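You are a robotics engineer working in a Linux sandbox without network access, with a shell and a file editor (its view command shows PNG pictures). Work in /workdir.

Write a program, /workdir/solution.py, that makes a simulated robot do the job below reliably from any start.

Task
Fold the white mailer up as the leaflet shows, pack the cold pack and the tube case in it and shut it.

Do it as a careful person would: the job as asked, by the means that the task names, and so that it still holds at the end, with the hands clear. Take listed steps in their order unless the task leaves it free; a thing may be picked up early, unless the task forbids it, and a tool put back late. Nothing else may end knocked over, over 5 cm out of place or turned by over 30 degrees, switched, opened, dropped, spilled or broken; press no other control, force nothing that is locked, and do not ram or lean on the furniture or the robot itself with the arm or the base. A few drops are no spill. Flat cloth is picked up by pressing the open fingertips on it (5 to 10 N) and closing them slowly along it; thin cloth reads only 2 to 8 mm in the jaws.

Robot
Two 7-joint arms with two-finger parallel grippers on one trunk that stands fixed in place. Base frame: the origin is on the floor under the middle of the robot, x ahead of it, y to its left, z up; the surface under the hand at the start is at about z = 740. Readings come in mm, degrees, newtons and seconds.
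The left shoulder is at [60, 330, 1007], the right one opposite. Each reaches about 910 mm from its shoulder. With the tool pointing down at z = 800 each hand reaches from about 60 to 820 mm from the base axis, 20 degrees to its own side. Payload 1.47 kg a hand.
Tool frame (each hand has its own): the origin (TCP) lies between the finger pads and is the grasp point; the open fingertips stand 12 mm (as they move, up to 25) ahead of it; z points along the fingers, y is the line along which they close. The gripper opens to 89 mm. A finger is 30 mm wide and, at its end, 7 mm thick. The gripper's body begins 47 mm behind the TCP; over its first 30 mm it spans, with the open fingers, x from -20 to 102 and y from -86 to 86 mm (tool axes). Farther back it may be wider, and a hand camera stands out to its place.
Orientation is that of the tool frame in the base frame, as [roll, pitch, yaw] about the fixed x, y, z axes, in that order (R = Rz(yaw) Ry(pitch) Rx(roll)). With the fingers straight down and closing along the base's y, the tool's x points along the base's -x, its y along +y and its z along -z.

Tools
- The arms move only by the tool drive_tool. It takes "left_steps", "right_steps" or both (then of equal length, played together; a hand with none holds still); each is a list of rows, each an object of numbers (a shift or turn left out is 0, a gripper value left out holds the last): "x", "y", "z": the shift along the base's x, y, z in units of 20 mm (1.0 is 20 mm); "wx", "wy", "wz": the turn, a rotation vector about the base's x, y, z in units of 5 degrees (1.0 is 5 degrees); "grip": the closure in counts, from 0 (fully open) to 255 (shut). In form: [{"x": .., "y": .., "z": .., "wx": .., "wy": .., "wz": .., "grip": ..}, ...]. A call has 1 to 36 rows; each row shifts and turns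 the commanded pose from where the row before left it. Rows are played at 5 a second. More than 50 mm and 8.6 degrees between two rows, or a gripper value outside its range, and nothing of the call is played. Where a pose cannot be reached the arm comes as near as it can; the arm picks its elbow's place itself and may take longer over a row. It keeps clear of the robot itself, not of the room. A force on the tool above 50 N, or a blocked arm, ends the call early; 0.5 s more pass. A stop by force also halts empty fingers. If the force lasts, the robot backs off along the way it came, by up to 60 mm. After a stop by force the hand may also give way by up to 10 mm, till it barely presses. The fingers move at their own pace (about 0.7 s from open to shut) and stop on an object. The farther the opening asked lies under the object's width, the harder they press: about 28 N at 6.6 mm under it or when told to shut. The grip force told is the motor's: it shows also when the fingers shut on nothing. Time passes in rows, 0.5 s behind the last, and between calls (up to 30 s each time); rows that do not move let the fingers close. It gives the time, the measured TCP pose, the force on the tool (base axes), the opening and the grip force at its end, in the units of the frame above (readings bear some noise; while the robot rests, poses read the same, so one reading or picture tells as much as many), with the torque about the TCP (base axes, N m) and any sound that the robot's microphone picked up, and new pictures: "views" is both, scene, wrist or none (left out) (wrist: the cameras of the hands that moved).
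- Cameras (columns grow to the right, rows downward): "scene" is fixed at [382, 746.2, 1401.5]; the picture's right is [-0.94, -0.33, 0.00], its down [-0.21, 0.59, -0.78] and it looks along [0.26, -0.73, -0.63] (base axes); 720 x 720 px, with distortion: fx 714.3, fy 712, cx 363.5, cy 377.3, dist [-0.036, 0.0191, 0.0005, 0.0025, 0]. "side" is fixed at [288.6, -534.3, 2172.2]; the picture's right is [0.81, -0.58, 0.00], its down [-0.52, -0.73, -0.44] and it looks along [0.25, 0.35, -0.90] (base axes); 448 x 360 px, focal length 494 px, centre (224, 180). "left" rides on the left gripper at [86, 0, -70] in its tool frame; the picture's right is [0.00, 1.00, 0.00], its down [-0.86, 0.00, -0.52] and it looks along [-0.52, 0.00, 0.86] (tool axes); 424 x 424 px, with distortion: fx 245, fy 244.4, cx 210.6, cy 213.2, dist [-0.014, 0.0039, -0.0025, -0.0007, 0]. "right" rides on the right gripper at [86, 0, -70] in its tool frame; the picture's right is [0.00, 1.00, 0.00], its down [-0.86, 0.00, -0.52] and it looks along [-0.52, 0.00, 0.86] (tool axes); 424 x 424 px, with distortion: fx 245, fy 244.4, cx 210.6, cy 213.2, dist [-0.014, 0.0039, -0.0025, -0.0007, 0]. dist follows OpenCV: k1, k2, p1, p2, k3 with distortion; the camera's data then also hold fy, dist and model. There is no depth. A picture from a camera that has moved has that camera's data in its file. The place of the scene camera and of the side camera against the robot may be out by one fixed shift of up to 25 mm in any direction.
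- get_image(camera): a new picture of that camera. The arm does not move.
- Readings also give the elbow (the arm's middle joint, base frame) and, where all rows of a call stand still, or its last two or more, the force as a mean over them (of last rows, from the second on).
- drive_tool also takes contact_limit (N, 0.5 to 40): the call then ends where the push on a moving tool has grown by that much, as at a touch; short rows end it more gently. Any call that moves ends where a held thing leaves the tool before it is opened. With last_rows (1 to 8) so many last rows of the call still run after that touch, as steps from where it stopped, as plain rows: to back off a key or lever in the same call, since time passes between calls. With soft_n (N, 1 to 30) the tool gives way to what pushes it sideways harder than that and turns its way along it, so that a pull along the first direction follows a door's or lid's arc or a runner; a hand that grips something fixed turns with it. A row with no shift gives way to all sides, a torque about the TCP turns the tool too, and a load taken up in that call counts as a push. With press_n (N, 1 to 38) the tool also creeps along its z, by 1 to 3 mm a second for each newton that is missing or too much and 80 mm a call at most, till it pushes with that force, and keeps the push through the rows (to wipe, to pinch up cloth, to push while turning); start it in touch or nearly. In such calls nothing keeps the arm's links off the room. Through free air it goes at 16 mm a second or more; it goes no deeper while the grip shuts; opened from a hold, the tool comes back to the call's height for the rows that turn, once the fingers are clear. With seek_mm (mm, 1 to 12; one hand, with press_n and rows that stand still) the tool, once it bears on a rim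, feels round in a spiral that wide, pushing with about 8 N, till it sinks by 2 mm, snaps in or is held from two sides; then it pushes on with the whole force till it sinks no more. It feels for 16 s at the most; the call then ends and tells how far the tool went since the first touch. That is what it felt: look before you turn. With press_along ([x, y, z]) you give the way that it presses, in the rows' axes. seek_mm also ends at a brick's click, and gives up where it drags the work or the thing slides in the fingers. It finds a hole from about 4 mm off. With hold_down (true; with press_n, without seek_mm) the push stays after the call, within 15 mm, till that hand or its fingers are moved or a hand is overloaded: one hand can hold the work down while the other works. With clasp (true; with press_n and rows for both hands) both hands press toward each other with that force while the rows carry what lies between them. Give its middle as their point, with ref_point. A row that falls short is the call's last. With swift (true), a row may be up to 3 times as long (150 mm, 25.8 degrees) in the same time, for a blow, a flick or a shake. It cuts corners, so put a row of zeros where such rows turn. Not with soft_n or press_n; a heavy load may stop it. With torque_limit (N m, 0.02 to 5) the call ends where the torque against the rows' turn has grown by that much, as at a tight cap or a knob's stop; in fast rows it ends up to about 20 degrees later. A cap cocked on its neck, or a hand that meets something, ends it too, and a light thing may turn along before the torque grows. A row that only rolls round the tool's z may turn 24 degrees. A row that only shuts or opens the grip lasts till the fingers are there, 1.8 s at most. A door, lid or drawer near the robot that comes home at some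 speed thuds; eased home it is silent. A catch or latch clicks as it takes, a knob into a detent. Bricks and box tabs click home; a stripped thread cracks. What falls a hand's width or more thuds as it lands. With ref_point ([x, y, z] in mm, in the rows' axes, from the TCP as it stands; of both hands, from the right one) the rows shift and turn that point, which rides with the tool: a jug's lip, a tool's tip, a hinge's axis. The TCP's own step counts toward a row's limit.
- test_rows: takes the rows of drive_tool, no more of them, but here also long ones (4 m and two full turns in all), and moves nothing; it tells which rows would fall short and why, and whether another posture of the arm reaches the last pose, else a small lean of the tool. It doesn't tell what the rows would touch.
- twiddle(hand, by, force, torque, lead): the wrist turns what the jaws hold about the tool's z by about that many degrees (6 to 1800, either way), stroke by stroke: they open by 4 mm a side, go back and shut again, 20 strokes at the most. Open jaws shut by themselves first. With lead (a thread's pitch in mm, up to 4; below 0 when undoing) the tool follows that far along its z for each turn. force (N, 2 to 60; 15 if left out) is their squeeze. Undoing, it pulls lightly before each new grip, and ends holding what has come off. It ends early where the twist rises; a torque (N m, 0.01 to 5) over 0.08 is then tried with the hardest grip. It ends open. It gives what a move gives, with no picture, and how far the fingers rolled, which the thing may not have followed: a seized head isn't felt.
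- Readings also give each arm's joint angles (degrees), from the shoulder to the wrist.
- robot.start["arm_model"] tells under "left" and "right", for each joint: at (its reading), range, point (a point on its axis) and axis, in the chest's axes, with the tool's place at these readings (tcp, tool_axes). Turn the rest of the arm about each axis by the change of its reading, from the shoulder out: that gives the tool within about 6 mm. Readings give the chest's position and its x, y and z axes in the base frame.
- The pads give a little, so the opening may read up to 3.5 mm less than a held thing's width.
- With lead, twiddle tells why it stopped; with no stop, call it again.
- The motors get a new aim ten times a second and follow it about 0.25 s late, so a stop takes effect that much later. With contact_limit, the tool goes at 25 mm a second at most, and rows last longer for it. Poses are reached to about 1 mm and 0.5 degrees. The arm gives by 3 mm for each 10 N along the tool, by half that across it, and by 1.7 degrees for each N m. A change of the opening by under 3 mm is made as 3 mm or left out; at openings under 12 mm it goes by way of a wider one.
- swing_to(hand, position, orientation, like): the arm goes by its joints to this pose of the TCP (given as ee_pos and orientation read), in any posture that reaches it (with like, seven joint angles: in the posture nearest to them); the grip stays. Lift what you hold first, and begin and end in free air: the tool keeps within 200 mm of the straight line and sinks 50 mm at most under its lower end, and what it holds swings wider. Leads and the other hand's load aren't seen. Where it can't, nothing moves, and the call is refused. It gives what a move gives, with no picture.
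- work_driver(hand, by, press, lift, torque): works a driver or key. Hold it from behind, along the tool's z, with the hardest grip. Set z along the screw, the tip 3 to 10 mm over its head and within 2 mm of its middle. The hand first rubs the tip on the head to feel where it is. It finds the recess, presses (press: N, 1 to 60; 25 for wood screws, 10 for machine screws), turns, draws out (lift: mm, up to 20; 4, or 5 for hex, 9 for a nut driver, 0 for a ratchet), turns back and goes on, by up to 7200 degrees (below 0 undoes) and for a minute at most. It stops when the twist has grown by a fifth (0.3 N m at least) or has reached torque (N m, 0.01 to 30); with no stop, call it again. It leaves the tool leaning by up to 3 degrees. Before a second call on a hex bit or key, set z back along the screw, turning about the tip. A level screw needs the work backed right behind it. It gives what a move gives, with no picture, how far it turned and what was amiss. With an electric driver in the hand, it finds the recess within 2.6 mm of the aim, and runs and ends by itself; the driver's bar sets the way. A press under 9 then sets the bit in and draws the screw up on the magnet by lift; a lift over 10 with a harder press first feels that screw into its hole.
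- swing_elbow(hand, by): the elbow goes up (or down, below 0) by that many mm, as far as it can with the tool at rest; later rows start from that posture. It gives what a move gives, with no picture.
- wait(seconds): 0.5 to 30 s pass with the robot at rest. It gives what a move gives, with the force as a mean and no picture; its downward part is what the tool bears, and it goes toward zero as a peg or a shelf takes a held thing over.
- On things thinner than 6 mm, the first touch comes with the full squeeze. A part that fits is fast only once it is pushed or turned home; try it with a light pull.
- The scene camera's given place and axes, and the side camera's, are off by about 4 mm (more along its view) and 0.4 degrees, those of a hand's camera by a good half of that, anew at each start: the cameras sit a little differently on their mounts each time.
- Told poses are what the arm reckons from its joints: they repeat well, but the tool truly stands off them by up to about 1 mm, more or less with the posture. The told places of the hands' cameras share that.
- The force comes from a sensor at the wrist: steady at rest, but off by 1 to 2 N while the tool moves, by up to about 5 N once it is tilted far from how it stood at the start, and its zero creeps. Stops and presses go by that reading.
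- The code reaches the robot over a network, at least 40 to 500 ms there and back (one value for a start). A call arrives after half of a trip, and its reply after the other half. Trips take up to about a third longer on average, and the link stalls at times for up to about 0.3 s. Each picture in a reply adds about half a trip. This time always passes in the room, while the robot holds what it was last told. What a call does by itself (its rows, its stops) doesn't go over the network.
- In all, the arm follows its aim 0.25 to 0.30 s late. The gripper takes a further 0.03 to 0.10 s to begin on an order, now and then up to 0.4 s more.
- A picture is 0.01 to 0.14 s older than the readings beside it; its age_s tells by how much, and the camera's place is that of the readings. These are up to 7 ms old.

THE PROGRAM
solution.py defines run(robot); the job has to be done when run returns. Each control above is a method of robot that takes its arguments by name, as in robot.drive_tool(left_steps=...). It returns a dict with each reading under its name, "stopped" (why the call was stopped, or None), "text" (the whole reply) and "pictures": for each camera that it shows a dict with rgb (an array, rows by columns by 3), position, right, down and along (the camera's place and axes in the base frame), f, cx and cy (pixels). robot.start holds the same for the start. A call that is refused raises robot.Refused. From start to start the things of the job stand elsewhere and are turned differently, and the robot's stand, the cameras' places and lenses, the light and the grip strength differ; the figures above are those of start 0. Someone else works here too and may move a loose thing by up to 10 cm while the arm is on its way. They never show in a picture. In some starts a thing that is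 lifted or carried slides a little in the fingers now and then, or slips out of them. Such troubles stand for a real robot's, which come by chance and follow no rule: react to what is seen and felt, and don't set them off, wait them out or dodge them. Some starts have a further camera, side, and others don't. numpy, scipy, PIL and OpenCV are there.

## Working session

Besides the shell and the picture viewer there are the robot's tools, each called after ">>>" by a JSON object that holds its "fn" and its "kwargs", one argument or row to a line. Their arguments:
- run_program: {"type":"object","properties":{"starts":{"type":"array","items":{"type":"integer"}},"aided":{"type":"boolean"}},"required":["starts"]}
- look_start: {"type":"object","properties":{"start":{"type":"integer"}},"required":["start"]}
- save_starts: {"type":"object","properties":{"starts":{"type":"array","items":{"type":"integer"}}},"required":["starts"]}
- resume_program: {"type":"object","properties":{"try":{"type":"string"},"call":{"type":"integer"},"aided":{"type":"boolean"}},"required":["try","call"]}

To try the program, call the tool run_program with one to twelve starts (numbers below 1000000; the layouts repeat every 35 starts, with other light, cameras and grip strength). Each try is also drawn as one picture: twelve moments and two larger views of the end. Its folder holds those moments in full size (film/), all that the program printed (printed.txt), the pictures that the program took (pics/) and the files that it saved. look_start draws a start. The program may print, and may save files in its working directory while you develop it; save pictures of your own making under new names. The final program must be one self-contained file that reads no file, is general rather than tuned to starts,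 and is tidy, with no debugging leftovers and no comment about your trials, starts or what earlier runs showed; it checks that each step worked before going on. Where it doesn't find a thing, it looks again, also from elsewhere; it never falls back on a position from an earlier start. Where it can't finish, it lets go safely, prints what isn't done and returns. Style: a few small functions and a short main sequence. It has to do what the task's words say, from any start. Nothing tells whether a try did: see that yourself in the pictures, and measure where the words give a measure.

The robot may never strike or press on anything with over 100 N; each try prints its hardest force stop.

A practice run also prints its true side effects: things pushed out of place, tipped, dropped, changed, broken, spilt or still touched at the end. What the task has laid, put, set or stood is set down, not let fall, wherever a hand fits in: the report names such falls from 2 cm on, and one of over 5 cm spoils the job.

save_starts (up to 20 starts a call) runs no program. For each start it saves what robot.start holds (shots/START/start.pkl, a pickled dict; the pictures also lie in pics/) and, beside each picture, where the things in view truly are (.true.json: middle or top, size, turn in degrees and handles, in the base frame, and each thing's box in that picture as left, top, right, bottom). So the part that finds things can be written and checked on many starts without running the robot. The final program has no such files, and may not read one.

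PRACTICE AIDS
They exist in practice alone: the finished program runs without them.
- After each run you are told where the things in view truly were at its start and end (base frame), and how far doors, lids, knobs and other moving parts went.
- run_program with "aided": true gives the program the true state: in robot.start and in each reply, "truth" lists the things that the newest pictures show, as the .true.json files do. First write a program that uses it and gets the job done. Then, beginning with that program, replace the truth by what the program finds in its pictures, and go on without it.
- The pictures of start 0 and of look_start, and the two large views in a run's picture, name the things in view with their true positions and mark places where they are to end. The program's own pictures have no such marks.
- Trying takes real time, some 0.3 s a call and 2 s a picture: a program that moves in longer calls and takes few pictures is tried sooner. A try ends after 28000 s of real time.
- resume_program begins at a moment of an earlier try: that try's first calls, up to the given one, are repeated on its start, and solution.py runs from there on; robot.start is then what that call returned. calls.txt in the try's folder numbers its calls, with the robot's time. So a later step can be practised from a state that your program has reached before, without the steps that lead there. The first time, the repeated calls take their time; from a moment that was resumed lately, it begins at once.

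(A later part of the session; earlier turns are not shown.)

>>> {"fn": "run_program", "kwargs": {
  "starts": [6,11,0,16,17,24,9,22],
  "aided": true
}}

```text
start 6: the program ran to its end; ended at 1080 s after 586 calls; force stops 0; side effects: none; picture: runs/088_start6/film.png
truly, at the start (base frame, mm): white mailer middle [684.0, -31.0, 741.0], turned 70.0 degrees; cold pack middle [783.0, 398.0, 748.0], turned -28.0 degrees; white mailer inside top [680.0, -30.0, 743.0], turned 70.0 degrees; tube case middle [761.0, -389.0, 751.0], turned -24.0 degrees
truly, at the end (base frame, mm): white mailer middle [570.0, -1.0, 741.0], turned 87.0 degrees; cold pack middle [802.0, -18.0, 748.0], turned 70.0 degrees; white mailer inside top [566.0, 0.0, 743.0], turned 87.0 degrees; tube case middle [761.0, -389.0, 751.0], turned -24.0 degrees; white mailer left lid wing middle [505.0, -80.0, 862.0], turned to 88.8 degrees (shut 90.0, open 0.0); white mailer tuck flap middle [474.0, 5.0, 922.0], turned to 50.9 degrees (shut 90.0, open 0.0); white mailer front wall middle [624.0, -4.0, 773.0], turned to 89.9 degrees (shut 90.0, open 0.0); white mailer right wall top middle [575.0, 89.0, 805.0], turned to 80.6 degrees (shut 90.0, open 0.0); white mailer left wall top middle [565.0, -91.0, 805.0], turned to 80.6 degrees (shut 90.0, open 0.0); white mailer right lid wing middle [514.0, 82.0, 862.0], turned to 96.1 degrees (shut 90.0, open 0.0); white mailer right front ear middle [605.0, 88.0, 772.0], turned to 89.5 degrees (shut 90.0, open 0.0); white mailer lid middle [489.0, 4.0, 850.0], turned to -28.9 degrees (shut 90.0, open 0.0); white mailer left front ear middle [595.0, -92.0, 772.0], turned to 89.5 degrees (shut 90.0, open 0.0); white mailer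 right inner wall middle [575.0, 86.0, 775.0], turned to 98.7 degrees (shut 90.0, open 0.0); white mailer right outer wall middle [575.0, 93.0, 773.0], turned to 89.6 degrees (shut 90.0, open 0.0); white mailer left inner wall middle [565.0, -87.0, 775.0], turned to 98.6 degrees (shut 90.0, open 0.0)
truly, parts that move: white mailer left inner wall turns from 90 (shut) to 0 (open) degrees: 0 at the start, 0 to 109.8 on the way, 98.6 at the end; white mailer left wall top turns from 90 (shut) to 0 (open) degrees: 0 at the start, 0 to 99.3 on the way, 80.6 at the end; white mailer left outer wall turns from 90 (shut) to 0 (open) degrees: -0 at the start, -0.4 to 90.3 on the way, 89.6 at the end; white mailer left back ear turns from 90 (shut) to 0 (open) degrees: 0 at the start, -23.8 to 166.1 on the way, 89.5 at the end; white mailer left front ear turns from 90 (shut) to 0 (open) degrees: -0 at the start, -4.9 to 160 on the way, 89.5 at the end; white mailer left lid wing turns from 90 (shut) to 0 (open) degrees: 0 at the start, -6.6 to 172 on the way, 88.8 at the end; white mailer right lid wing turns from 90 (shut) to 0 (open) degrees: 0 at the start, 0 to 172 on the way, 96.1 at the end; white mailer right back ear turns from 90 (shut) to 0 (open) degrees: 0 at the start, -23.8 to 166.5 on the way, 89.5 at the end
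DROP -57 cold pack (array([  25., -104.,   27.]), 90.0, 90) box [578.0, 0.0] 91.0 t 599.8
  -> True cold pack (array([ 5., -4., 11.]), 92.0, 180) box [579.0, 0.0] 91.0 t 706.1
drop_at: the fingers meet something at the cold pack
drop_at: the fingers meet something at the cold pack
DROP -52 cold pack (array([ 13., -55.,  73.]), 92.0, 179) box [583.0, 1.0] 92.0 t 816.5
pack: the cold pack is not in the jaws
pack: the cold pack is not in the jaws
pack: the cold pack is not in the jaws
pack: the cold pack is not in the jaws
pack: the cold pack is not in the jaws
pack: the fingers meet something at the cold pack
  -> False cold pack (array([  -5., -233.,    8.]), 70.0, 0) box [570.0, -1.0] 87.0 t 1079.3
FAIL ['STEP 14 do_trials call 222 t 555.6'] AssertionError() | ~~~~^^^^^^^^^^^^

start 11: the program ran to its end; ended at 1118 s after 548 calls; force stops 0; side effects: cold pack was dropped, not set down; cold pack was let fall 7 cm into its place; picture: runs/088_start11/film.png
truly, at the start (base frame, mm): white mailer middle [609.0, -3.0, 741.0], turned 128.0 degrees; cold pack middle [677.0, 482.0, 748.0], turned -105.0 degrees; white mailer inside top [606.0, -5.0, 743.0], turned 128.0 degrees; tube case middle [716.0, -322.0, 751.0], turned -71.0 degrees; white mailer right inner wall middle [490.0, 151.0, 741.0], turned to 0.0 degrees (shut 90.0, open 0.0); white mailer right wall top middle [511.0, 124.0, 741.0], turned to 0.0 degrees (shut 90.0, open 0.0); white mailer right outer wall middle [532.0, 96.0, 741.0], turned to -0.0 degrees (shut 90.0, open 0.0); white mailer right front ear middle [606.0, 139.0, 741.0], turned to -0.0 degrees (shut 90.0, open 0.0); white mailer right back ear middle [473.0, 36.0, 741.0], turned to 0.0 degrees (shut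 90.0, open 0.0); white mailer right lid wing middle [410.0, -23.0, 741.0], turned to 0.0 degrees (shut 90.0, open 0.0); white mailer front wall middle [676.0, 49.0, 741.0], turned to 0.0 degrees (shut 90.0, open 0.0); white mailer back wall middle [541.0, -55.0, 741.0], turned to -0.0 degrees (shut 90.0, open 0.0); white mailer lid middle [475.0, -106.0, 741.0], turned to -0.0 degrees (shut 90.0, open 0.0); white mailer tuck flap middle [411.0, -155.0, 741.0], turned to -0.0 degrees (shut 90.0, open 0.0); white mailer left front ear middle [745.0, -41.0, 741.0], turned to -0.0 degrees (shut 90.0, open 0.0)
truly, at the end (base frame, mm): white mailer middle [535.0, 0.0, 741.0], turned 90.0 degrees; cold pack middle [536.0, 6.0, 751.0], turned -89.0 degrees; white mailer inside top [531.0, 0.0, 743.0], turned 90.0 degrees; tube case middle [716.0, -322.0, 751.0], turned -71.0 degrees; white mailer tuck flap middle [434.0, 0.0, 921.0], turned to 49.5 degrees (shut 90.0, open 0.0); white mailer right lid wing middle [472.0, 82.0, 862.0], turned to 89.5 degrees (shut 90.0, open 0.0); white mailer lid middle [452.0, 0.0, 849.0], turned to -30.1 degrees (shut 90.0, open 0.0); white mailer left lid wing middle [472.0, -80.0, 861.0], turned to 96.0 degrees (shut 90.0, open 0.0); white mailer right wall top middle [534.0, 90.0, 805.0], turned to 81.2 degrees (shut 90.0, open 0.0); white mailer left wall top middle [535.0, -90.0, 805.0], turned to 81.0 degrees (shut 90.0, open 0.0); white mailer back wall middle [480.0, 0.0, 773.0], turned to 88.9 degrees (shut 90.0, open 0.0); white mailer front wall middle [589.0, 1.0, 773.0], turned to 89.0 degrees (shut 90.0, open 0.0); white mailer right inner wall middle [534.0, 87.0, 775.0], turned to 98.0 degrees (shut 90.0, open 0.0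); white mailer right outer wall middle [534.0, 94.0, 773.0], turned to 89.6 degrees (shut 90.0, open 0.0); white mailer left inner wall middle [535.0, -86.0, 775.0], turned to 98.2 degrees (shut 90.0, open 0.0); white mailer right front ear middle [565.0, 91.0, 772.0], turned to 89.5 degrees (shut 90.0, open 0.0)
truly, parts that move: white mailer right inner wall turns from 90 (shut) to 0 (open) degrees: 0 at the start, 0 to 109.9 on the way, 98 at the end; white mailer right wall top turns from 90 (shut) to 0 (open) degrees: 0 at the start, 0 to 99 on the way, 81.2 at the end; white mailer right outer wall turns from 90 (shut) to 0 (open) degrees: -0 at the start, -0.5 to 90.3 on the way, 89.6 at the end; white mailer right front ear turns from 90 (shut) to 0 (open) degrees: -0 at the start, -7.3 to 159.2 on the way, 89.5 at the end; white mailer right back ear turns from 90 (shut) to 0 (open) degrees: 0 at the start, -23.9 to 171 on the way, 89.5 at the end; white mailer right lid wing turns from 90 (shut) to 0 (open) degrees: 0 at the start, -10.2 to 172 on the way, 89.5 at the end; white mailer front wall turns from 90 (shut) to 0 (open) degrees: 0 at the start, 0 to 138.3 on the way, 89 at the end; white mailer back wall turns from 90 (shut) to 0 (open) degrees: -0 at the start, -0.1 to 144.9 on the way, 88.9 at the end
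DROP -75 cold pack (array([   4., -121.,    8.]), -108.0, 180) box [524.0, -2.0] 90.0 t 619.0
  -> True cold pack (array([-3., -5., 11.]), -90.0, 180) box [521.0, -3.0] 90.0 t 702.3
drop_at: the fingers meet something at the cold pack
drop_at: the fingers meet something at the cold pack
drop_at: the fingers meet something at the cold pack
DROP -48 cold pack (array([ 5., -2., 11.]), -90.0, 0) box [528.0, -4.0] 90.0 t 866.0
pack: the fingers meet something at the cold pack
pack: the fingers meet something at the cold pack
pack: the fingers meet something at the cold pack
pack: the fingers meet something at the cold pack
pack: the fingers meet something at the cold pack
pack: the fingers meet something at the cold pack
  -> False cold pack (array([ 6., -1., 11.]), -89.0, 0) box [535.0, 0.0] 90.0 t 1116.0
FAIL ['STEP 14 do_trials call 220 t 570.4'] AssertionError() | ~~~~^^^^^^^^^^^^

start 0: the program ran to its end; ended at 1071 s after 490 calls; force stops 0; side effects: none; picture: runs/088_start0/film.png
truly, at the start (base frame, mm): white mailer middle [611.0, 19.0, 741.0], turned -121.0 degrees; cold pack middle [626.0, 385.0, 748.0], turned -86.0 degrees; white mailer inside top [614.0, 17.0, 743.0], turned -121.0 degrees; tube case middle [694.0, -342.0, 751.0], turned 102.0 degrees; white mailer front wall middle [538.0, 62.0, 741.0], turned to 0.0 degrees (shut 90.0, open 0.0); white mailer left front ear middle [596.0, 160.0, 741.0], turned to -0.0 degrees (shut 90.0, open 0.0); white mailer right front ear middle [481.0, -36.0, 741.0], turned to -0.0 degrees (shut 90.0, open 0.0); white mailer left outer wall middle [674.0, 127.0, 741.0], turned to -0.0 degrees (shut 90.0, open 0.0); white mailer left wall top middle [692.0, 157.0, 741.0], turned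 to 0.0 degrees (shut 90.0, open 0.0); white mailer right outer wall middle [547.0, -89.0, 741.0], turned to -0.0 degrees (shut 90.0, open 0.0); white mailer left inner wall middle [710.0, 186.0, 741.0], turned to 0.0 degrees (shut 90.0, open 0.0); white mailer right wall top middle [530.0, -119.0, 741.0], turned to 0.0 degrees (shut 90.0, open 0.0); white mailer back wall middle [685.0, -25.0, 741.0], turned to -0.0 degrees (shut 90.0, open 0.0); white mailer right inner wall middle [512.0, -148.0, 741.0], turned to 0.0 degrees (shut 90.0, open 0.0); white mailer left back ear middle [741.0, 74.0, 741.0], turned to 0.0 degrees (shut 90.0, open 0.0)
truly, at the end (base frame, mm): white mailer middle [570.0, 48.0, 741.0], turned 88.0 degrees; cold pack middle [574.0, 43.0, 751.0], turned -94.0 degrees; white mailer inside top [566.0, 48.0, 743.0], turned 88.0 degrees; tube case middle [694.0, -342.0, 751.0], turned 102.0 degrees; white mailer tuck flap middle [473.0, 51.0, 922.0], turned to 49.1 degrees (shut 90.0, open 0.0); white mailer left lid wing middle [506.0, -29.0, 862.0], turned to 96.4 degrees (shut 90.0, open 0.0); white mailer right lid wing middle [512.0, 132.0, 862.0], turned to 89.6 degrees (shut 90.0, open 0.0); white mailer lid middle [489.0, 51.0, 850.0], turned to -28.8 degrees (shut 90.0, open 0.0); white mailer right wall top middle [573.0, 138.0, 805.0], turned to 80.9 degrees (shut 90.0, open 0.0); white mailer left wall top middle [566.0, -43.0, 805.0], turned to 82.1 degrees (shut 90.0, open 0.0); white mailer front wall middle [624.0, 45.0, 773.0], turned to 89.7 degrees (shut 90.0, open 0.0); white mailer back wall middle [515.0, 50.0, 773.0], turned to 89.3 degrees (shut 90.0, open 0.0); white mailer right inner wall middle [573.0, 134.0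, 775.0], turned to 98.4 degrees (shut 90.0, open 0.0); white mailer left inner wall middle [566.0, -39.0, 774.0], turned to 97.2 degrees (shut 90.0, open 0.0); white mailer right outer wall middle [573.0, 141.0, 773.0], turned to 89.6 degrees (shut 90.0, open 0.0); white mailer left outer wall middle [566.0, -46.0, 773.0], turned to 89.6 degrees (shut 90.0, open 0.0)
truly, parts that move: white mailer front wall turns from 90 (shut) to 0 (open) degrees: 0 at the start, 0 to 136.8 on the way, 89.7 at the end; white mailer left front ear turns from 90 (shut) to 0 (open) degrees: -0 at the start, -4.4 to 162.9 on the way, 89.5 at the end; white mailer right front ear turns from 90 (shut) to 0 (open) degrees: -0 at the start, -4.4 to 160.9 on the way, 89.5 at the end; white mailer left outer wall turns from 90 (shut) to 0 (open) degrees: -0 at the start, -0 to 90.3 on the way, 89.6 at the end; white mailer left wall top turns from 90 (shut) to 0 (open) degrees: 0 at the start, 0 to 98.9 on the way, 82.1 at the end; white mailer right outer wall turns from 90 (shut) to 0 (open) degrees: -0 at the start, -0.4 to 90.3 on the way, 89.6 at the end; white mailer left inner wall turns from 90 (shut) to 0 (open) degrees: 0 at the start, 0 to 101.7 on the way, 97.2 at the end; white mailer right wall top turns from 90 (shut) to 0 (open) degrees: 0 at the start, 0 to 99.3 on the way, 80.9 at the end
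DROP -68 cold pack (array([ 30., -75.,  28.]), -90.0, 63) box [526.0, 0.0] 90.0 t 651.7
pack: the mailer does not look as it should
  -> True cold pack (array([-4., -7., 11.]), -91.0, 180) box [553.0, 52.0] 91.0 t 826.2
drop_at: the fingers meet something at the cold pack
drop_at: the fingers meet something at the cold pack
drop_at: the fingers meet something at the cold pack
drop_at: the fingers meet something at the cold pack
drop_at: the fingers meet something at the cold pack
drop_at: the fingers meet something at the cold pack
FAIL ['STEP 14 do_trials call 221 t 603.2'] AssertionError() | ~~~~^^^^^^^^^^^^

start 16: the program ran to its end; ended at 1859 s after 961 calls; force stops 0; side effects: cold pack was dropped, not set down; cold pack was let fall 5 cm into its place; picture: runs/088_start16/film.png
truly, at the start (base frame, mm): white mailer middle [596.0, 60.0, 741.0], turned -57.0 degrees; cold pack middle [667.0, 372.0, 748.0], turned 65.0 degrees; white mailer inside top [599.0, 62.0, 743.0], turned -57.0 degrees; tube case middle [564.0, -367.0, 751.0], turned 56.0 degrees; white mailer left inner wall middle [489.0, 222.0, 741.0], turned to 0.0 degrees (shut 90.0, open 0.0); white mailer left wall top middle [508.0, 193.0, 741.0], turned to 0.0 degrees (shut 90.0, open 0.0); white mailer left outer wall middle [527.0, 164.0, 741.0], turned to -0.0 degrees (shut 90.0, open 0.0); white mailer left back ear middle [604.0, 201.0, 741.0], turned to 0.0 degrees (shut 90.0, open 0.0); white mailer left front ear middle [463.0, 108.0, 741.0], turned to -0.0 degrees (shut 90.0, open 0.0); white mailer left lid wing middle [680.0, 241.0, 741.0], turned to 0.0 degrees (shut 90.0, open 0.0); white mailer right front ear middle [588.0, -82.0, 741.0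], turned to -0.0 degrees (shut 90.0, open 0.0); white mailer back wall middle [668.0, 107.0, 741.0], turned to -0.0 degrees (shut 90.0, open 0.0); white mailer front wall middle [525.0, 13.0, 741.0], turned to 0.0 degrees (shut 90.0, open 0.0); white mailer lid middle [738.0, 153.0, 741.0], turned to -0.0 degrees (shut 90.0, open 0.0); white mailer right outer wall middle [665.0, -45.0, 741.0], turned to -0.0 degrees (shut 90.0, open 0.0); white mailer right wall top middle [684.0, -74.0, 741.0], turned to 0.0 degrees (shut 90.0, open 0.0)
truly, at the end (base frame, mm): white mailer middle [528.0, 1.0, 741.0], turned 89.0 degrees; cold pack middle [531.0, 5.0, 751.0], turned 95.0 degrees; white mailer inside top [524.0, 2.0, 743.0], turned 89.0 degrees; tube case middle [660.0, -393.0, 751.0], turned 56.0 degrees; white mailer tuck flap middle [427.0, 3.0, 920.0], turned to 49.2 degrees (shut 90.0, open 0.0); white mailer left lid wing middle [464.0, -80.0, 861.0], turned to 90.1 degrees (shut 90.0, open 0.0); white mailer right lid wing middle [466.0, 82.0, 861.0], turned to 96.5 degrees (shut 90.0, open 0.0); white mailer lid middle [445.0, 3.0, 849.0], turned to -30.6 degrees (shut 90.0, open 0.0); white mailer left wall top middle [527.0, -89.0, 805.0], turned to 80.6 degrees (shut 90.0, open 0.0); white mailer right wall top middle [529.0, 92.0, 805.0], turned to 80.4 degrees (shut 90.0, open 0.0); white mailer back wall middle [474.0, 2.0, 773.0], turned to 88.9 degrees (shut 90.0, open 0.0); white mailer front wall middle [583.0, 1.0, 773.0], turned to 89.1 degrees (shut 90.0, open 0.0); white mailer left inner wall middle [527.0, -85.0, 775.0], turned to 98.6 degrees (shut 90.0, open 0.0); white mailer right inner wall middle [529.0, 88.0, 775.0], turned to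 98.8 degrees (shut 90.0, open 0.0); white mailer left outer wall middle [527.0, -92.0, 773.0], turned to 89.6 degrees (shut 90.0, open 0.0); white mailer right outer wall middle [529.0, 95.0, 773.0], turned to 89.6 degrees (shut 90.0, open 0.0)
truly, parts that move: white mailer left inner wall turns from 90 (shut) to 0 (open) degrees: 0 at the start, 0 to 109.2 on the way, 98.6 at the end; white mailer left wall top turns from 90 (shut) to 0 (open) degrees: 0 at the start, 0 to 99 on the way, 80.6 at the end; white mailer left outer wall turns from 90 (shut) to 0 (open) degrees: -0 at the start, -0.4 to 90.3 on the way, 89.6 at the end; white mailer left back ear turns from 90 (shut) to 0 (open) degrees: 0 at the start, -24.2 to 169.8 on the way, 89.5 at the end; white mailer left front ear turns from 90 (shut) to 0 (open) degrees: -0 at the start, -6.7 to 160.3 on the way, 89.5 at the end; white mailer left lid wing turns from 90 (shut) to 0 (open) degrees: 0 at the start, -8.5 to 172 on the way, 90.1 at the end; white mailer right front ear turns from 90 (shut) to 0 (open) degrees: -0 at the start, -6.7 to 160.8 on the way, 89.5 at the end; white mailer back wall turns from 90 (shut) to 0 (open) degrees: -0 at the start, -0.1 to 145.1 on the way, 88.9 at the end
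drop_at: the cold pack is not under the hand
DROP -52 cold pack (array([ 20., -32.,  30.]), 85.0, 90) box [526.0, 1.0] 89.0 t 744.3
pack: the cold pack does not come to lie in the box
pack: the cold pack does not come to lie in the box
pack: the cold pack does not come to lie in the box
pack: the cold pack does not come to lie in the box
pack: the cold pack does not come to lie in the box
pack: the fingers meet something at the cold pack
  -> False cold pack (array([ 4., -3., 11.]), 95.0, 180) box [528.0, 1.0] 89.0 t 1856.4
FAIL ['STEP 14 do_trials call 260 t 658.2'] AssertionError() | ~~~~^^^^^^^^^^^^

start 17: the program ran to its end; ended at 992 s after 488 calls; force stops 0; side effects: none; picture: runs/088_start17/film.png
truly, at the start (base frame, mm): white mailer middle [589.0, 20.0, 741.0], turned -102.0 degrees; cold pack middle [727.0, 368.0, 748.0], turned 61.0 degrees; white mailer inside top [593.0, 19.0, 743.0], turned -102.0 degrees; tube case middle [561.0, -279.0, 751.0], turned 98.0 degrees; white mailer right front ear middle [482.0, -73.0, 741.0], turned to -0.0 degrees (shut 90.0, open 0.0); white mailer right wall top middle [554.0, -136.0, 741.0], turned to 0.0 degrees (shut 90.0, open 0.0); white mailer right inner wall middle [547.0, -170.0, 741.0], turned to 0.0 degrees (shut 90.0, open 0.0); white mailer right outer wall middle [562.0, -102.0, 741.0], turned to -0.0 degrees (shut 90.0, open 0.0); white mailer front wall middle [506.0, 38.0, 741.0], turned to 0.0 degrees (shut 90.0, open 0.0); white mailer right back ear middle [646.0, -109.0, 741.0], turned to 0.0 degrees (shut 90.0, open 0.0); white mailer left front ear middle [531.0, 149.0, 741.0], turned to -0.0 degrees (shut 90.0, open 0.0)
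truly, at the end (base frame, mm): white mailer middle [544.0, -3.0, 741.0], turned 88.0 degrees; cold pack middle [546.0, 1.0, 751.0], turned 82.0 degrees; white mailer inside top [540.0, -3.0, 743.0], turned 88.0 degrees; tube case middle [664.0, -325.0, 751.0], turned 97.0 degrees; white mailer tuck flap middle [444.0, 0.0, 920.0], turned to 51.6 degrees (shut 90.0, open 0.0); white mailer left lid wing middle [478.0, -81.0, 861.0], turned to 96.0 degrees (shut 90.0, open 0.0); white mailer right lid wing middle [484.0, 81.0, 861.0], turned to 89.0 degrees (shut 90.0, open 0.0); white mailer lid middle [461.0, -1.0, 849.0], turned to -30.4 degrees (shut 90.0, open 0.0); white mailer right wall top middle [547.0, 87.0, 805.0], turned to 80.2 degrees (shut 90.0, open 0.0); white mailer left wall top middle [541.0, -94.0, 805.0], turned to 80.5 degrees (shut 90.0, open 0.0); white mailer back wall middle [489.0, -2.0, 773.0], turned to 88.9 degrees (shut 90.0, open 0.0); white mailer front wall middle [598.0, -5.0, 773.0], turned to 89.0 degrees (shut 90.0, open 0.0); white mailer right inner wall middle [547.0, 83.0, 775.0], turned to 99.0 degrees (shut 90.0, open 0.0); white mailer left inner wall middle [541.0, -90.0, 775.0], turned to 98.7 degrees (shut 90.0, open 0.0); white mailer right outer wall middle [547.0, 90.0, 773.0], turned to 89.6 degrees (shut 90.0, open 0.0); white mailer left outer wall middle [541.0, -97.0, 773.0], turned to 89.6 degrees (shut 90.0, open 0.0)
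truly, parts that move: white mailer right front ear turns from 90 (shut) to 0 (open) degrees: -0 at the start, -4.3 to 160.1 on the way, 89.5 at the end; white mailer right wall top turns from 90 (shut) to 0 (open) degrees: 0 at the start, 0 to 99 on the way, 80.2 at the end; white mailer right inner wall turns from 90 (shut) to 0 (open) degrees: 0 at the start, 0 to 111.4 on the way, 99 at the end; white mailer right outer wall turns from 90 (shut) to 0 (open) degrees: -0 at the start, -0.4 to 90.3 on the way, 89.6 at the end; white mailer front wall turns from 90 (shut) to 0 (open) degrees: 0 at the start, 0 to 136.8 on the way, 89 at the end; white mailer right back ear turns from 90 (shut) to 0 (open) degrees: 0 at the start, -26.9 to 167.3 on the way, 89.5 at the end; white mailer left front ear turns from 90 (shut) to 0 (open) degrees: -0 at the start, -4.3 to 161.1 on the way, 89.5 at the end; white mailer right lid wing turns from 90 (shut) to 0 (open) degrees: 0 at the start, -8 to 172 on the way, 89 at the end
DROP -57 cold pack (array([ 14., -75.,  27.]), 85.0, 90) box [525.0, 0.0] 89.0 t 649.9
  -> True cold pack (array([ 4., -3., 11.]), 83.0, 180) box [525.0, 0.0] 89.0 t 761.7
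drop_at: the fingers meet something at the cold pack
drop_at: the fingers meet something at the cold pack
drop_at: the fingers meet something at the cold pack
drop_at: the fingers meet something at the cold pack
drop_at: the fingers meet something at the cold pack
drop_at: the fingers meet something at the cold pack
FAIL ['STEP 14 do_trials call 244 t 604.9'] AssertionError() | ~~~~^^^^^^^^^^^^

start 24: the program ran to its end; ended at 1295 s after 659 calls; force stops 0; side effects: cold pack was dropped, not set down; cold pack was let fall 5 cm into its place; picture: runs/088_start24/film.png
truly, at the start (base frame, mm): white mailer middle [636.0, 158.0, 741.0], turned 29.0 degrees; cold pack middle [725.0, 523.0, 748.0], turned -80.0 degrees; white mailer inside top [634.0, 162.0, 743.0], turned 29.0 degrees; tube case middle [652.0, -31.0, 751.0], turned 180.0 degrees; white mailer left inner wall middle [466.0, 65.0, 741.0], turned to 0.0 degrees (shut 90.0, open 0.0); white mailer left front ear middle [577.0, 30.0, 741.0], turned to -0.0 degrees (shut 90.0, open 0.0); white mailer left wall top middle [496.0, 81.0, 741.0], turned to -0.0 degrees (shut 90.0, open 0.0); white mailer left outer wall middle [527.0, 98.0, 741.0], turned to -0.0 degrees (shut 90.0, open 0.0); white mailer left back ear middle [496.0, 177.0, 741.0], turned to 0.0 degrees (shut 90.0, open 0.0); white mailer front wall middle [677.0, 84.0, 741.0], turned to 0.0 degrees (shut 90.0, open 0.0); white mailer back wall middle [595.0, 233.0, 741.0], turned to -0.0 degrees (shut 90.0, open 0.0); white mailer left lid wing middle [462.0, 256.0, 741.0], turned to 0.0 degrees (shut 90.0, open 0.0)
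truly, at the end (base frame, mm): white mailer middle [513.0, 4.0, 741.0], turned 89.0 degrees; cold pack middle [518.0, 6.0, 751.0], turned -91.0 degrees; white mailer inside top [509.0, 4.0, 743.0], turned 89.0 degrees; tube case middle [516.0, 3.0, 771.0], turned 90.0 degrees; white mailer left wall top middle [512.0, -86.0, 805.0], turned to 80.6 degrees (shut 90.0, open 0.0); white mailer right wall top middle [514.0, 95.0, 805.0], turned to 80.6 degrees (shut 90.0, open 0.0); white mailer left lid wing middle [511.0, -78.0, 779.0], turned to 89.9 degrees (shut 90.0, open 0.0); white mailer left back ear middle [482.0, -85.0, 771.0], turned to 89.5 degrees (shut 90.0, open 0.0); white mailer right back ear middle [484.0, 95.0, 771.0], turned to 89.5 degrees (shut 90.0, open 0.0); white mailer right lid wing middle [513.0, 84.0, 779.0], turned to 96.3 degrees (shut 90.0, open 0.0); white mailer left outer wall middle [512.0, -89.0, 773.0], turned to 89.6 degrees (shut 90.0, open 0.0); white mailer left inner wall middle [512.0, -82.0, 775.0], turned to 98.6 degrees (shut 90.0, open 0.0); white mailer right outer wall middle [514.0, 98.0, 773.0], turned to 89.6 degrees (shut 90.0, open 0.0); white mailer right inner wall middle [514.0, 91.0, 775.0], turned to 98.7 degrees (shut 90.0, open 0.0); white mailer left front ear middle [542.0, -86.0, 772.0], turned to 89.5 degrees (shut 90.0, open 0.0); white mailer lid middle [513.0, 4.0, 802.0], turned to 91.3 degrees (shut 90.0, open 0.0)
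truly, parts that move: white mailer left inner wall turns from 90 (shut) to 0 (open) degrees: 0 at the start, 0 to 109.9 on the way, 98.6 at the end; white mailer left front ear turns from 90 (shut) to 0 (open) degrees: -0 at the start, -6.1 to 159.6 on the way, 89.5 at the end; white mailer left wall top turns from 90 (shut) to 0 (open) degrees: -0 at the start, -0 to 99 on the way, 80.6 at the end; white mailer left outer wall turns from 90 (shut) to 0 (open) degrees: -0 at the start, -0.4 to 90.3 on the way, 89.6 at the end; white mailer left back ear turns from 90 (shut) to 0 (open) degrees: 0 at the start, -25 to 169.1 on the way, 89.5 at the end; white mailer front wall turns from 90 (shut) to 0 (open) degrees: 0 at the start, 0 to 137.8 on the way, 89.2 at the end; white mailer back wall turns from 90 (shut) to 0 (open) degrees: -0 at the start, -0.1 to 145.4 on the way, 91.2 at the end; white mailer left lid wing turns from 90 (shut) to 0 (open) degrees: 0 at the start, -10 to 172 on the way, 89.9 at the end
DROP -75 cold pack (array([  15., -115.,    8.]), -82.0, 180) box [518.0, 4.0] 90.0 t 663.5
pack: stopped in row 9 (left hand): the held thing left the tool; the commanded pose is now the measured one
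  -> True cold pack (array([-2., -4., 11.]), -90.0, 180) box [515.0, 5.0] 90.0 t 807.7
drop_at: the fingers meet something at the cold pack
DROP -36 cold pack (array([ 5.,  9., 11.]), -91.0, 0) box [514.0, 4.0] 89.0 t 888.4
  -> True cold pack (array([ 1., -5., 11.]), -91.0, 0) box [512.0, 5.0] 89.0 t 961.9
DROP -48 tube case (array([-6., 19., 31.]), 99.0, 180) box [512.0, 5.0] 89.0 t 1006.4
  -> True tube case (array([-5., -1., 31.]), 89.0, 180) box [512.0, 5.0] 89.0 t 1077.8
DROP -78 tube case (array([  -5., -123.,   11.]), 77.0, 0) box [512.0, 5.0] 89.0 t 1115.4
pack: stopped in row 14 (right hand): the held thing left the tool; the commanded pose is now the measured one
  -> True tube case (array([-1., -2., 31.]), 90.0, 0) box [512.0, 5.0] 89.0 t 1259.8
done; calls 659

start 9: the program ran to its end; ended at 1209 s after 576 calls; force stops 0; side effects: none; picture: runs/088_start9/film.png
truly, at the start (base frame, mm): white mailer middle [547.0, 40.0, 741.0], turned -167.0 degrees; cold pack middle [568.0, 473.0, 748.0], turned 62.0 degrees; white mailer inside top [548.0, 36.0, 743.0], turned -167.0 degrees; tube case middle [490.0, -265.0, 751.0], turned -57.0 degrees; white mailer right lid wing middle [481.0, -149.0, 741.0], turned to 0.0 degrees (shut 90.0, open 0.0); white mailer right back ear middle [454.0, -67.0, 741.0], turned to 0.0 degrees (shut 90.0, open 0.0); white mailer front wall middle [528.0, 123.0, 741.0], turned to 0.0 degrees (shut 90.0, open 0.0); white mailer right front ear middle [417.0, 97.0, 741.0], turned to -0.0 degrees (shut 90.0, open 0.0); white mailer lid middle [584.0, -126.0, 741.0], turned to -0.0 degrees (shut 90.0, open 0.0); white mailer tuck flap middle [602.0, -204.0, 741.0], turned to -0.0 degrees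 (shut 90.0, open 0.0); white mailer right wall top middle [391.0, 5.0, 741.0], turned to 0.0 degrees (shut 90.0, open 0.0); white mailer right outer wall middle [425.0, 12.0, 741.0], turned to -0.0 degrees (shut 90.0, open 0.0); white mailer right inner wall middle [357.0, -3.0, 741.0], turned to 0.0 degrees (shut 90.0, open 0.0); white mailer back wall middle [566.0, -44.0, 741.0], turned to -0.0 degrees (shut 90.0, open 0.0); white mailer left front ear middle [639.0, 147.0, 741.0], turned to -0.0 degrees (shut 90.0, open 0.0); white mailer left lid wing middle [687.0, -103.0, 741.0], turned to 0.0 degrees (shut 90.0, open 0.0)
truly, at the end (base frame, mm): white mailer middle [500.0, -5.0, 741.0], turned 92.0 degrees; cold pack middle [506.0, 0.0, 751.0], turned 91.0 degrees; white mailer inside top [496.0, -5.0, 743.0], turned 92.0 degrees; tube case middle [612.0, -335.0, 751.0], turned -57.0 degrees; white mailer tuck flap middle [404.0, -8.0, 922.0], turned to 49.2 degrees (shut 90.0, open 0.0); white mailer left lid wing middle [443.0, -86.0, 862.0], turned to 96.3 degrees (shut 90.0, open 0.0); white mailer right lid wing middle [437.0, 76.0, 862.0], turned to 89.3 degrees (shut 90.0, open 0.0); white mailer lid middle [420.0, -7.0, 850.0], turned to -28.6 degrees (shut 90.0, open 0.0); white mailer right wall top middle [497.0, 85.0, 805.0], turned to 81.0 degrees (shut 90.0, open 0.0); white mailer left wall top middle [503.0, -95.0, 805.0], turned to 81.1 degrees (shut 90.0, open 0.0); white mailer front wall middle [554.0, -3.0, 773.0], turned to 89.8 degrees (shut 90.0, open 0.0); white mailer back wall middle [446.0, -6.0, 773.0], turned to 89.3 degrees (shut 90.0, open 0.0); white mailer right inner wall middle [497.0, 82.0, 775.0], turned to 98.3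 degrees (shut 90.0, open 0.0); white mailer left inner wall middle [503.0, -91.0, 775.0], turned to 98.2 degrees (shut 90.0, open 0.0); white mailer right outer wall middle [497.0, 89.0, 773.0], turned to 89.6 degrees (shut 90.0, open 0.0); white mailer left outer wall middle [503.0, -98.0, 773.0], turned to 89.6 degrees (shut 90.0, open 0.0)
truly, parts that move: white mailer right lid wing turns from 90 (shut) to 0 (open) degrees: 0 at the start, -7 to 172 on the way, 89.3 at the end; white mailer right back ear turns from 90 (shut) to 0 (open) degrees: 0 at the start, -27.9 to 166.5 on the way, 89.5 at the end; white mailer front wall turns from 90 (shut) to 0 (open) degrees: 0 at the start, 0 to 137.8 on the way, 89.8 at the end; white mailer right front ear turns from 90 (shut) to 0 (open) degrees: -0 at the start, -6.2 to 160.8 on the way, 89.5 at the end; white mailer lid turns from 90 (shut) to 0 (open) degrees: -0 at the start, -33.9 to 10.8 on the way, -28.6 at the end; white mailer tuck flap turns from 90 (shut) to 0 (open) degrees: -0 at the start, -0 to 120.6 on the way, 49.2 at the end; white mailer right wall top turns from 90 (shut) to 0 (open) degrees: 0 at the start, 0 to 99.1 on the way, 81 at the end; white mailer right outer wall turns from 90 (shut) to 0 (open) degrees: -0 at the start, -0 to 90.4 on the way, 89.6 at the end
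DROP -54 cold pack (array([ 18., -53.,  73.]), 91.0, 0) box [466.0, -3.0] 90.0 t 705.1
pack: the fingers meet something at the cold pack
pack: the fingers meet something at the cold pack
pack: the fingers meet something at the cold pack
  -> True cold pack (array([ 4., -7., 11.]), 91.0, 0) box [490.0, -1.0] 93.0 t 970.1
drop_at: the fingers meet something at the cold pack
drop_at: the fingers meet something at the cold pack
drop_at: the fingers meet something at the cold pack
drop_at: the fingers meet something at the cold pack
drop_at: the fingers meet something at the cold pack
drop_at: the fingers meet something at the cold pack
FAIL ['STEP 14 do_trials call 254 t 656.8'] AssertionError() | ~~~~^^^^^^^^^^^^

start 22: the program ran to its end; ended at 1038 s after 516 calls; force stops 0; side effects: cold pack was let fall 5 cm into its place; picture: runs/088_start22/film.png
truly, at the start (base frame, mm): white mailer middle [523.0, 208.0, 741.0], turned 130.0 degrees; cold pack middle [442.0, 457.0, 748.0], turned 105.0 degrees; white mailer inside top [520.0, 205.0, 743.0], turned 130.0 degrees; tube case middle [444.0, -191.0, 751.0], turned 165.0 degrees; white mailer right inner wall middle [398.0, 357.0, 741.0], turned to 0.0 degrees (shut 90.0, open 0.0); white mailer right front ear middle [514.0, 349.0, 741.0], turned to -0.0 degrees (shut 90.0, open 0.0); white mailer right wall top middle [420.0, 331.0, 741.0], turned to 0.0 degrees (shut 90.0, open 0.0); white mailer left lid wing middle [460.0, 18.0, 741.0], turned to 0.0 degrees (shut 90.0, open 0.0); white mailer tuck flap middle [331.0, 48.0, 741.0], turned to -0.0 degrees (shut 90.0, open 0.0); white mailer right outer wall middle [442.0, 304.0, 741.0], turned to -0.0 degrees (shut 90.0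, open 0.0); white mailer lid middle [393.0, 99.0, 741.0], turned to -0.0 degrees (shut 90.0, open 0.0); white mailer left back ear middle [531.0, 67.0, 741.0], turned to 0.0 degrees (shut 90.0, open 0.0); white mailer right back ear middle [385.0, 241.0, 741.0], turned to 0.0 degrees (shut 90.0, open 0.0); white mailer back wall middle [457.0, 153.0, 741.0], turned to -0.0 degrees (shut 90.0, open 0.0); white mailer front wall middle [588.0, 263.0, 741.0], turned to 0.0 degrees (shut 90.0, open 0.0); white mailer right lid wing middle [325.0, 180.0, 741.0], turned to 0.0 degrees (shut 90.0, open 0.0)
truly, at the end (base frame, mm): white mailer middle [480.0, -11.0, 741.0], turned 85.0 degrees; cold pack middle [479.0, -1.0, 770.0], turned 84.0 degrees; white mailer inside top [476.0, -11.0, 743.0], turned 85.0 degrees; tube case middle [612.0, -325.0, 751.0], turned 165.0 degrees; white mailer tuck flap middle [384.0, -4.0, 922.0], turned to 48.6 degrees (shut 90.0, open 0.0); white mailer left lid wing middle [414.0, -86.0, 862.0], turned to 96.1 degrees (shut 90.0, open 0.0); white mailer right lid wing middle [427.0, 75.0, 862.0], turned to 89.3 degrees (shut 90.0, open 0.0); white mailer lid middle [400.0, -5.0, 850.0], turned to -28.8 degrees (shut 90.0, open 0.0); white mailer right wall top middle [488.0, 78.0, 805.0], turned to 80.3 degrees (shut 90.0, open 0.0); white mailer left wall top middle [473.0, -101.0, 805.0], turned to 80.5 degrees (shut 90.0, open 0.0); white mailer front wall middle [534.0, -16.0, 773.0], turned to 89.9 degrees (shut 90.0, open 0.0); white mailer back wall middle [426.0, -7.0, 773.0], turned to 89.4 degrees (shut 90.0, open 0.0); white mailer right inner wall middle [487.0, 75.0, 775.0], turned to 99.0 degrees (shut 90.0, open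 0.0); white mailer left inner wall middle [474.0, -98.0, 775.0], turned to 98.7 degrees (shut 90.0, open 0.0); white mailer right outer wall middle [488.0, 82.0, 773.0], turned to 89.6 degrees (shut 90.0, open 0.0); white mailer left outer wall middle [473.0, -105.0, 773.0], turned to 89.6 degrees (shut 90.0, open 0.0)
truly, parts that move: white mailer right inner wall turns from 90 (shut) to 0 (open) degrees: 0 at the start, 0 to 107.9 on the way, 99 at the end; white mailer right front ear turns from 90 (shut) to 0 (open) degrees: -0 at the start, -7.2 to 162.7 on the way, 89.5 at the end; white mailer right wall top turns from 90 (shut) to 0 (open) degrees: 0 at the start, 0 to 99.3 on the way, 80.3 at the end; white mailer left lid wing turns from 90 (shut) to 0 (open) degrees: 0 at the start, 0 to 172 on the way, 96.1 at the end; white mailer tuck flap turns from 90 (shut) to 0 (open) degrees: -0 at the start, -0 to 120.9 on the way, 48.6 at the end; white mailer right outer wall turns from 90 (shut) to 0 (open) degrees: -0 at the start, -0 to 90.4 on the way, 89.6 at the end; white mailer lid turns from 90 (shut) to 0 (open) degrees: -0 at the start, -34 to 10.8 on the way, -28.8 at the end; white mailer left back ear turns from 90 (shut) to 0 (open) degrees: 0 at the start, -27.9 to 166 on the way, 89.5 at the end
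DROP -50 cold pack (array([ 21., -33.,  30.]), 87.0, 90) box [472.0, -1.0] 89.0 t 729.3
pack: the fingers meet something at the cold pack
pack: the fingers meet something at the cold pack
pack: the fingers meet something at the cold pack
pack: the fingers meet something at the cold pack
pack: the fingers meet something at the cold pack
pack: the fingers meet something at the cold pack
  -> False cold pack (array([10.,  2., 30.]), 84.0, 90) box [480.0, -11.0] 85.0 t 1036.7
FAIL ['STEP 14 do_trials call 283 t 676.2'] AssertionError() | ~~~~^^^^^^^^^^^^
```

```bash
cd /workdir; f(){ grep -v "swing\|\] r \[\|  fit\| r \[\|STATE" | sed 's/ J\[.*\]//; s/sd \[.*//; s/stopped in row.*/STOP/; s/array//g' | cut -c1-120; }
echo == 16; sed -n '/^DROP -52/,$p' runs/088_start16/log.txt | f | head -34; echo == 22;  sed -n '/^DROP -50/,$p' runs/088_start22/log.txt | f | head -36; echo == 6; sed -n '/^DROP -52/,$p' runs/088_start6/log.txt | f | head -32
```

```text
== 16
DROP -52 cold pack (([ 20., -32.,  30.]), 85.0, 90) box [526.0, 1.0] 89.0 t 744.3
   #329 drive t765 l [596   1 974] F[ 0.6 -0.6 -0.1] w88.8 g0 
  item cold pack (([558.2,  15.2,  85.1]), False) ([558.0, 20.0, 770.0], 85.0, 90)
   #331 drive t767 l [ 465  157 1032] F[ 1.8 -0.4 -0.5] w0.0 g18 
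   #332 drive t771 l [557  15 855] F[ 0.9 -0.9  0. ] w0.0 g19 
   #333 drive t774 l [558  15 822] F[ 0.7 -0.9  0.6] w0.0 g19 
   #334 drive t775 l [559  15 822] F[-0.7 -0.1  6.2] w0.0 g19 
   #335 drive t777 l [531   4 822] F[1.3 1.4 5.5] w0.0 g19 
   #336 drive t779 l [528   3 888] F[ 0.2 -0.6 -0.8] w0.0 g19 
   #337 drive t780 l [530   2 964] F[ 0.8 -0.3 -0.6] w0.0 g18 
   #341 drive t786 l [597   2 976] F[ 0.8 -1.1 -0.1] w88.8 g0 
  item cold pack (([549.7,  -0.2,  84.7]), True) ([540.0, 9.0, 770.0], 85.0, 90)
   #343 drive t789 l [ 467  156 1033] F[ 1.7 -0.4 -0.3] w0.0 g22 
   #344 drive t792 l [551   0 855] F[ 0.7 -0.8  0.1] w0.0 g22 
   #345 drive t795 l [551   0 822] F[ 0.7 -1.   0.6] w0.0 g22 STOP
   #346 drive t797 l [552  -1 822] F[ 0.5 -0.1  6. ] w0.0 g22 
   #347 drive t798 l [530   1 824] F[ 0.6 -0.2  7.3] w0.0 g21 
   #348 drive t800 l [529   3 889] F[ 0.6 -0.8 -0.7] w0.0 g22 
   #349 drive t801 l [529   2 964] F[ 0.4 -0.8 -0.3] w0.0 g22 
   #353 drive t807 l [596   1 974] F[ 0.6 -0.8  1. ] w88.8 g0 
  item cold pack (([502.4,   9.3,  88.9]), True) ([502.0, 13.0, 751.0], 88.0, 180)
   #355 drive t810 l [ 465  156 1032] F[ 1.5 -0.3 -0.3] w0.0 g22 
   #356 drive t812 l [503   8 854] F[ 0.5 -0.7  0.2] w0.0 g22 
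   #357 drive t816 l [503   8 787] F[ 0.8 -1.  -0.1] w0.0 g22 STOP
   #358 drive t818 l [504   8 785] F[ 1.4 -0.7  4.2] w0.0 g22 
   #359 drive t820 l [528   2 784] F[-1.1  0.1  6.1] w0.0 g21 
   #360 drive t821 l [528   3 851] F[ 0.8 -0.8 -0.1] w0.0 g22 
   #361 drive t822 l [528   2 965] F[ 0.3 -0.1  0.1] w0.0 g22 
   #365 drive t829 l [594   2 975] F[ 0.5 -0.7 -0.2] w88.8 g0 
  item cold pack (([524.2,   4.1,  99. ]), True) ([523.0, 7.0, 751.0], 98.0, 180)
   #367 drive t832 l [ 464  157 1033] F[ 1.8 -0.5 -0.2] w0.0 g22 
   #368 drive t834 l [523   4 854] F[ 0.7 -0.6  0.1] w0.0 g21 
   #369 drive t838 l [524   4 784] F[ 0.5 -0.5  0. ] w0.0 g22 
   #370 drive t840 l [525   3 784] F[-0.1  0.5  4.9] w0.0 g21 
== 22
DROP -50 cold pack (([ 21., -33.,  30.]), 87.0, 90) box [472.0, -1.0] 89.0 t 729.3
   #331 drive t745 l [544  -4 974] F[-0.3  0.2  0.5] w88.8 g0 
  item cold pack (([507. ,  11.6,  85.9]), False) ([505.0, 19.0, 770.0], 87.0, 90)
   #333 drive t747 l [ 413  152 1033] F[-2.1  0.3  1.2] w0.0 g23 
   #334 drive t750 l [507  11 855] F[-0.3  0.3  1. ] w0.0 g23 
   #335 drive t752 l [507  12 822] F[-0.8  0.9  1.3] w0.0 g23 
   #336 drive t753 l [508  11 822] F[-1.9  1.9  6. ] w0.0 g23 
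   #337 drive t755 l [478  -2 822] F[0.4 1.9 4.6] w0.0 g23 
   #338 drive t757 l [476  -2 890] F[-0.8  0.2  0.1] w0.0 g23 
   #339 drive t758 l [477  -2 964] F[-0.3  0.4 -0.1] w0.0 g23 
   #343 drive t763 l [544  -3 975] F[-0.5  0.4  0.3] w88.8 g0 
  item cold pack (([496.9,  -5.2,  86.1]), True) ([485.0, 6.0, 770.0], 86.0, 90)
   #345 drive t765 l [ 414  152 1033] F[-2.4  0.   1.6] w0.0 g23 
   #346 drive t768 l [497  -4 854] F[-0.6  0.1  0.4] w0.0 g23 
   #347 drive t770 l [497  -4 822] F[-0.5  0.2  0.2] w0.0 g22 STOP
   #348 drive t772 l [499  -4 822] F[-0.7  1.   5.1] w0.0 g23 
   #349 drive t773 l [479  -4 824] F[0.4 1.3 6.7] w0.0 g22 
   #350 drive t775 l [478  -3 889] F[-0.6  0.1  0.4] w0.0 g22 
   #351 drive t777 l [476  -3 965] F[-0.9  0.3  0.6] w0.0 g23 
   #355 drive t781 l [544  -4 975] F[-0.8  0.6  1.2] w88.8 g0 
  item cold pack (([490.7,  -4.9,  86.6]), True) ([479.0, 6.0, 770.0], 87.0, 90)
   #357 drive t783 l [ 412  151 1032] F[-2.4  0.2  1. ] w0.0 g23 
   #358 drive t786 l [490  -6 855] F[-0.1  0.2  1. ] w0.0 g23 
   #359 drive t788 l [491  -4 822] F[-0.4  0.1  0.5] w0.0 g23 STOP
   #360 drive t789 l [492  -5 822] F[-0.5  2.5  5.5] w0.0 g23 
   #361 drive t791 l [478  -4 824] F[0.2 1.3 7.3] w0.0 g23 
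   #362 drive t792 l [475  -3 890] F[-0.7  0.1  0.5] w0.0 g23 
   #363 drive t793 l [476  -2 963] F[-0.3  0.6 -0.1] w0.0 g23 
   #367 drive t798 l [543  -3 974] F[-0.5  0.2  0.4] w88.8 g0 
  item cold pack (([488.5,  -5.3,  88.5]), True) ([478.0, 6.0, 770.0], 88.0, 90)
   #369 drive t801 l [ 414  152 1031] F[-2.4  0.1  1.3] w0.0 g22 
   #370 drive t804 l [488  -6 853] F[-0.6  0.3  0.3] w0.0 g23 
   #371 drive t806 l [488  -6 822] F[-0.8  0.6  1.5] w0.0 g22 STOP
   #372 drive t808 l [489  -6 822] F[-0.8  0.9  4.3] w0.0 g23 
   #373 drive t809 l [478  -4 823] F[ 0.6 -1.1  5.4] w0.0 g22 
   #374 drive t810 l [475  -2 890] F[-0.6  0.1  0.5] w0.0 g22 
== 6
DROP -52 cold pack (([ 13., -55.,  73.]), 92.0, 179) box [583.0, 1.0] 92.0 t 816.5
   #411 drive t833 l [651   5 975] F[ 0.4  0.5 -0.4] w88.8 g0 
  item cold pack (([645.2,   2.7,  92.8]), True) ([638.0, 16.0, 813.0], 92.0, 179)
   #413 drive t836 l [ 523  155 1032] F[ 0.5  0.4 -0.3] w0.0 g23 
  item cold pack (([664. , -38.6,  88. ]), True) ([638.0, 16.0, 813.0], 92.0, 179)
   #414 drive t840 l [663 -38 854] F[ 0.4  0.2 -0.4] w0.0 g22 
   #415 drive t845 l [664 -38 782] F[ 1.1 -0.5  1.2] w0.0 g23 
   #416 drive t846 l [664 -38 782] F[-0.9  1.2  5.6] w0.0 g22 
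   #417 drive t850 l [735 -32 784] F[-1.2  0.1  5.6] w0.0 g23 
   #418 drive t851 l [735 -32 849] F[ 0.9 -0.3 -0.3] w0.0 g23 
   #419 drive t853 l [732 -30 960] F[ 1.3 -0.2 -0.6] w0.0 g23 
  item cold pack (([767.2,  -8.6,  73.7]), True) ([768.0, -5.0, 748.0], 74.0, 0)
   #424 drive t862 l [759  -5 873] F[ 1.2 -0.3 -0.6] w88.8 g0 
  item cold pack (([766.2, -10.2,  73.6]), True) ([768.0, -5.0, 748.0], 74.0, 0)
   #426 drive t863 l [752  -3 796] F[ 0.5  0.4 -1. ] w88.8 g0 
  item cold pack (([766.7, -10.5,  74.3]), True) ([768.0, -5.0, 748.0], 74.0, 0)
   #428 drive t865 l [752  -3 797] F[ 0.4  0.3 -0.1] w78.9 g0 
   #429 drive t866 l [760  -8 770] F[1.3 0.4 1.7] w78.9 g0 
   #430 drive t868 l [760  -8 772] F[-0.1  0.2  3.7] w47.2 g1 
TROUBLE Trouble('the cold pack is not in the jaws')
   #432 drive t872 l [760  -8 772] F[ 1.2  0.  -0.5] w56.8 g0 
   #433 drive t874 l [740   2 834] F[ 1.7 -0.2 -0.3] w56.8 g0 
   #434 drive t875 l [ 740    2 1023] F[ 1.   0.1 -1.3] w56.8 g0 
   #449 drive t895 l [640  -4 976] F[0.2 0.5 0.1] w88.8 g0 
  item cold pack (([769.2,  -9.9,  73. ]), True) ([773.0, -7.0, 748.0], 73.0, 0)
   #451 drive t897 l [ 510  153 1032] F[ 0.9  0.  -0.5] w0.0 g22 
  item cold pack (([771.3, -10.3,  73. ]), True) ([773.0, -7.0, 748.0], 73.0, 0)
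   #453 drive t900 l [762  -6 873] F[ 1.2  0.1 -0.5] w88.8 g0 
  item cold pack (([770.8, -12. ,  73.3]), True) ([773.0, -7.0, 748.0], 73.0, 0)
   #455 drive t902 l [755  -4 797] F[ 1.  -0.1 -0.2] w88.8 g0 
  item cold pack (([771.4, -11.8,  73.6]), True) ([773.0, -7.0, 748.0], 73.0, 0)
   #457 drive t903 l [755  -4 797] F[ 1.  -0.1  0. ] w78.9 g0 
```

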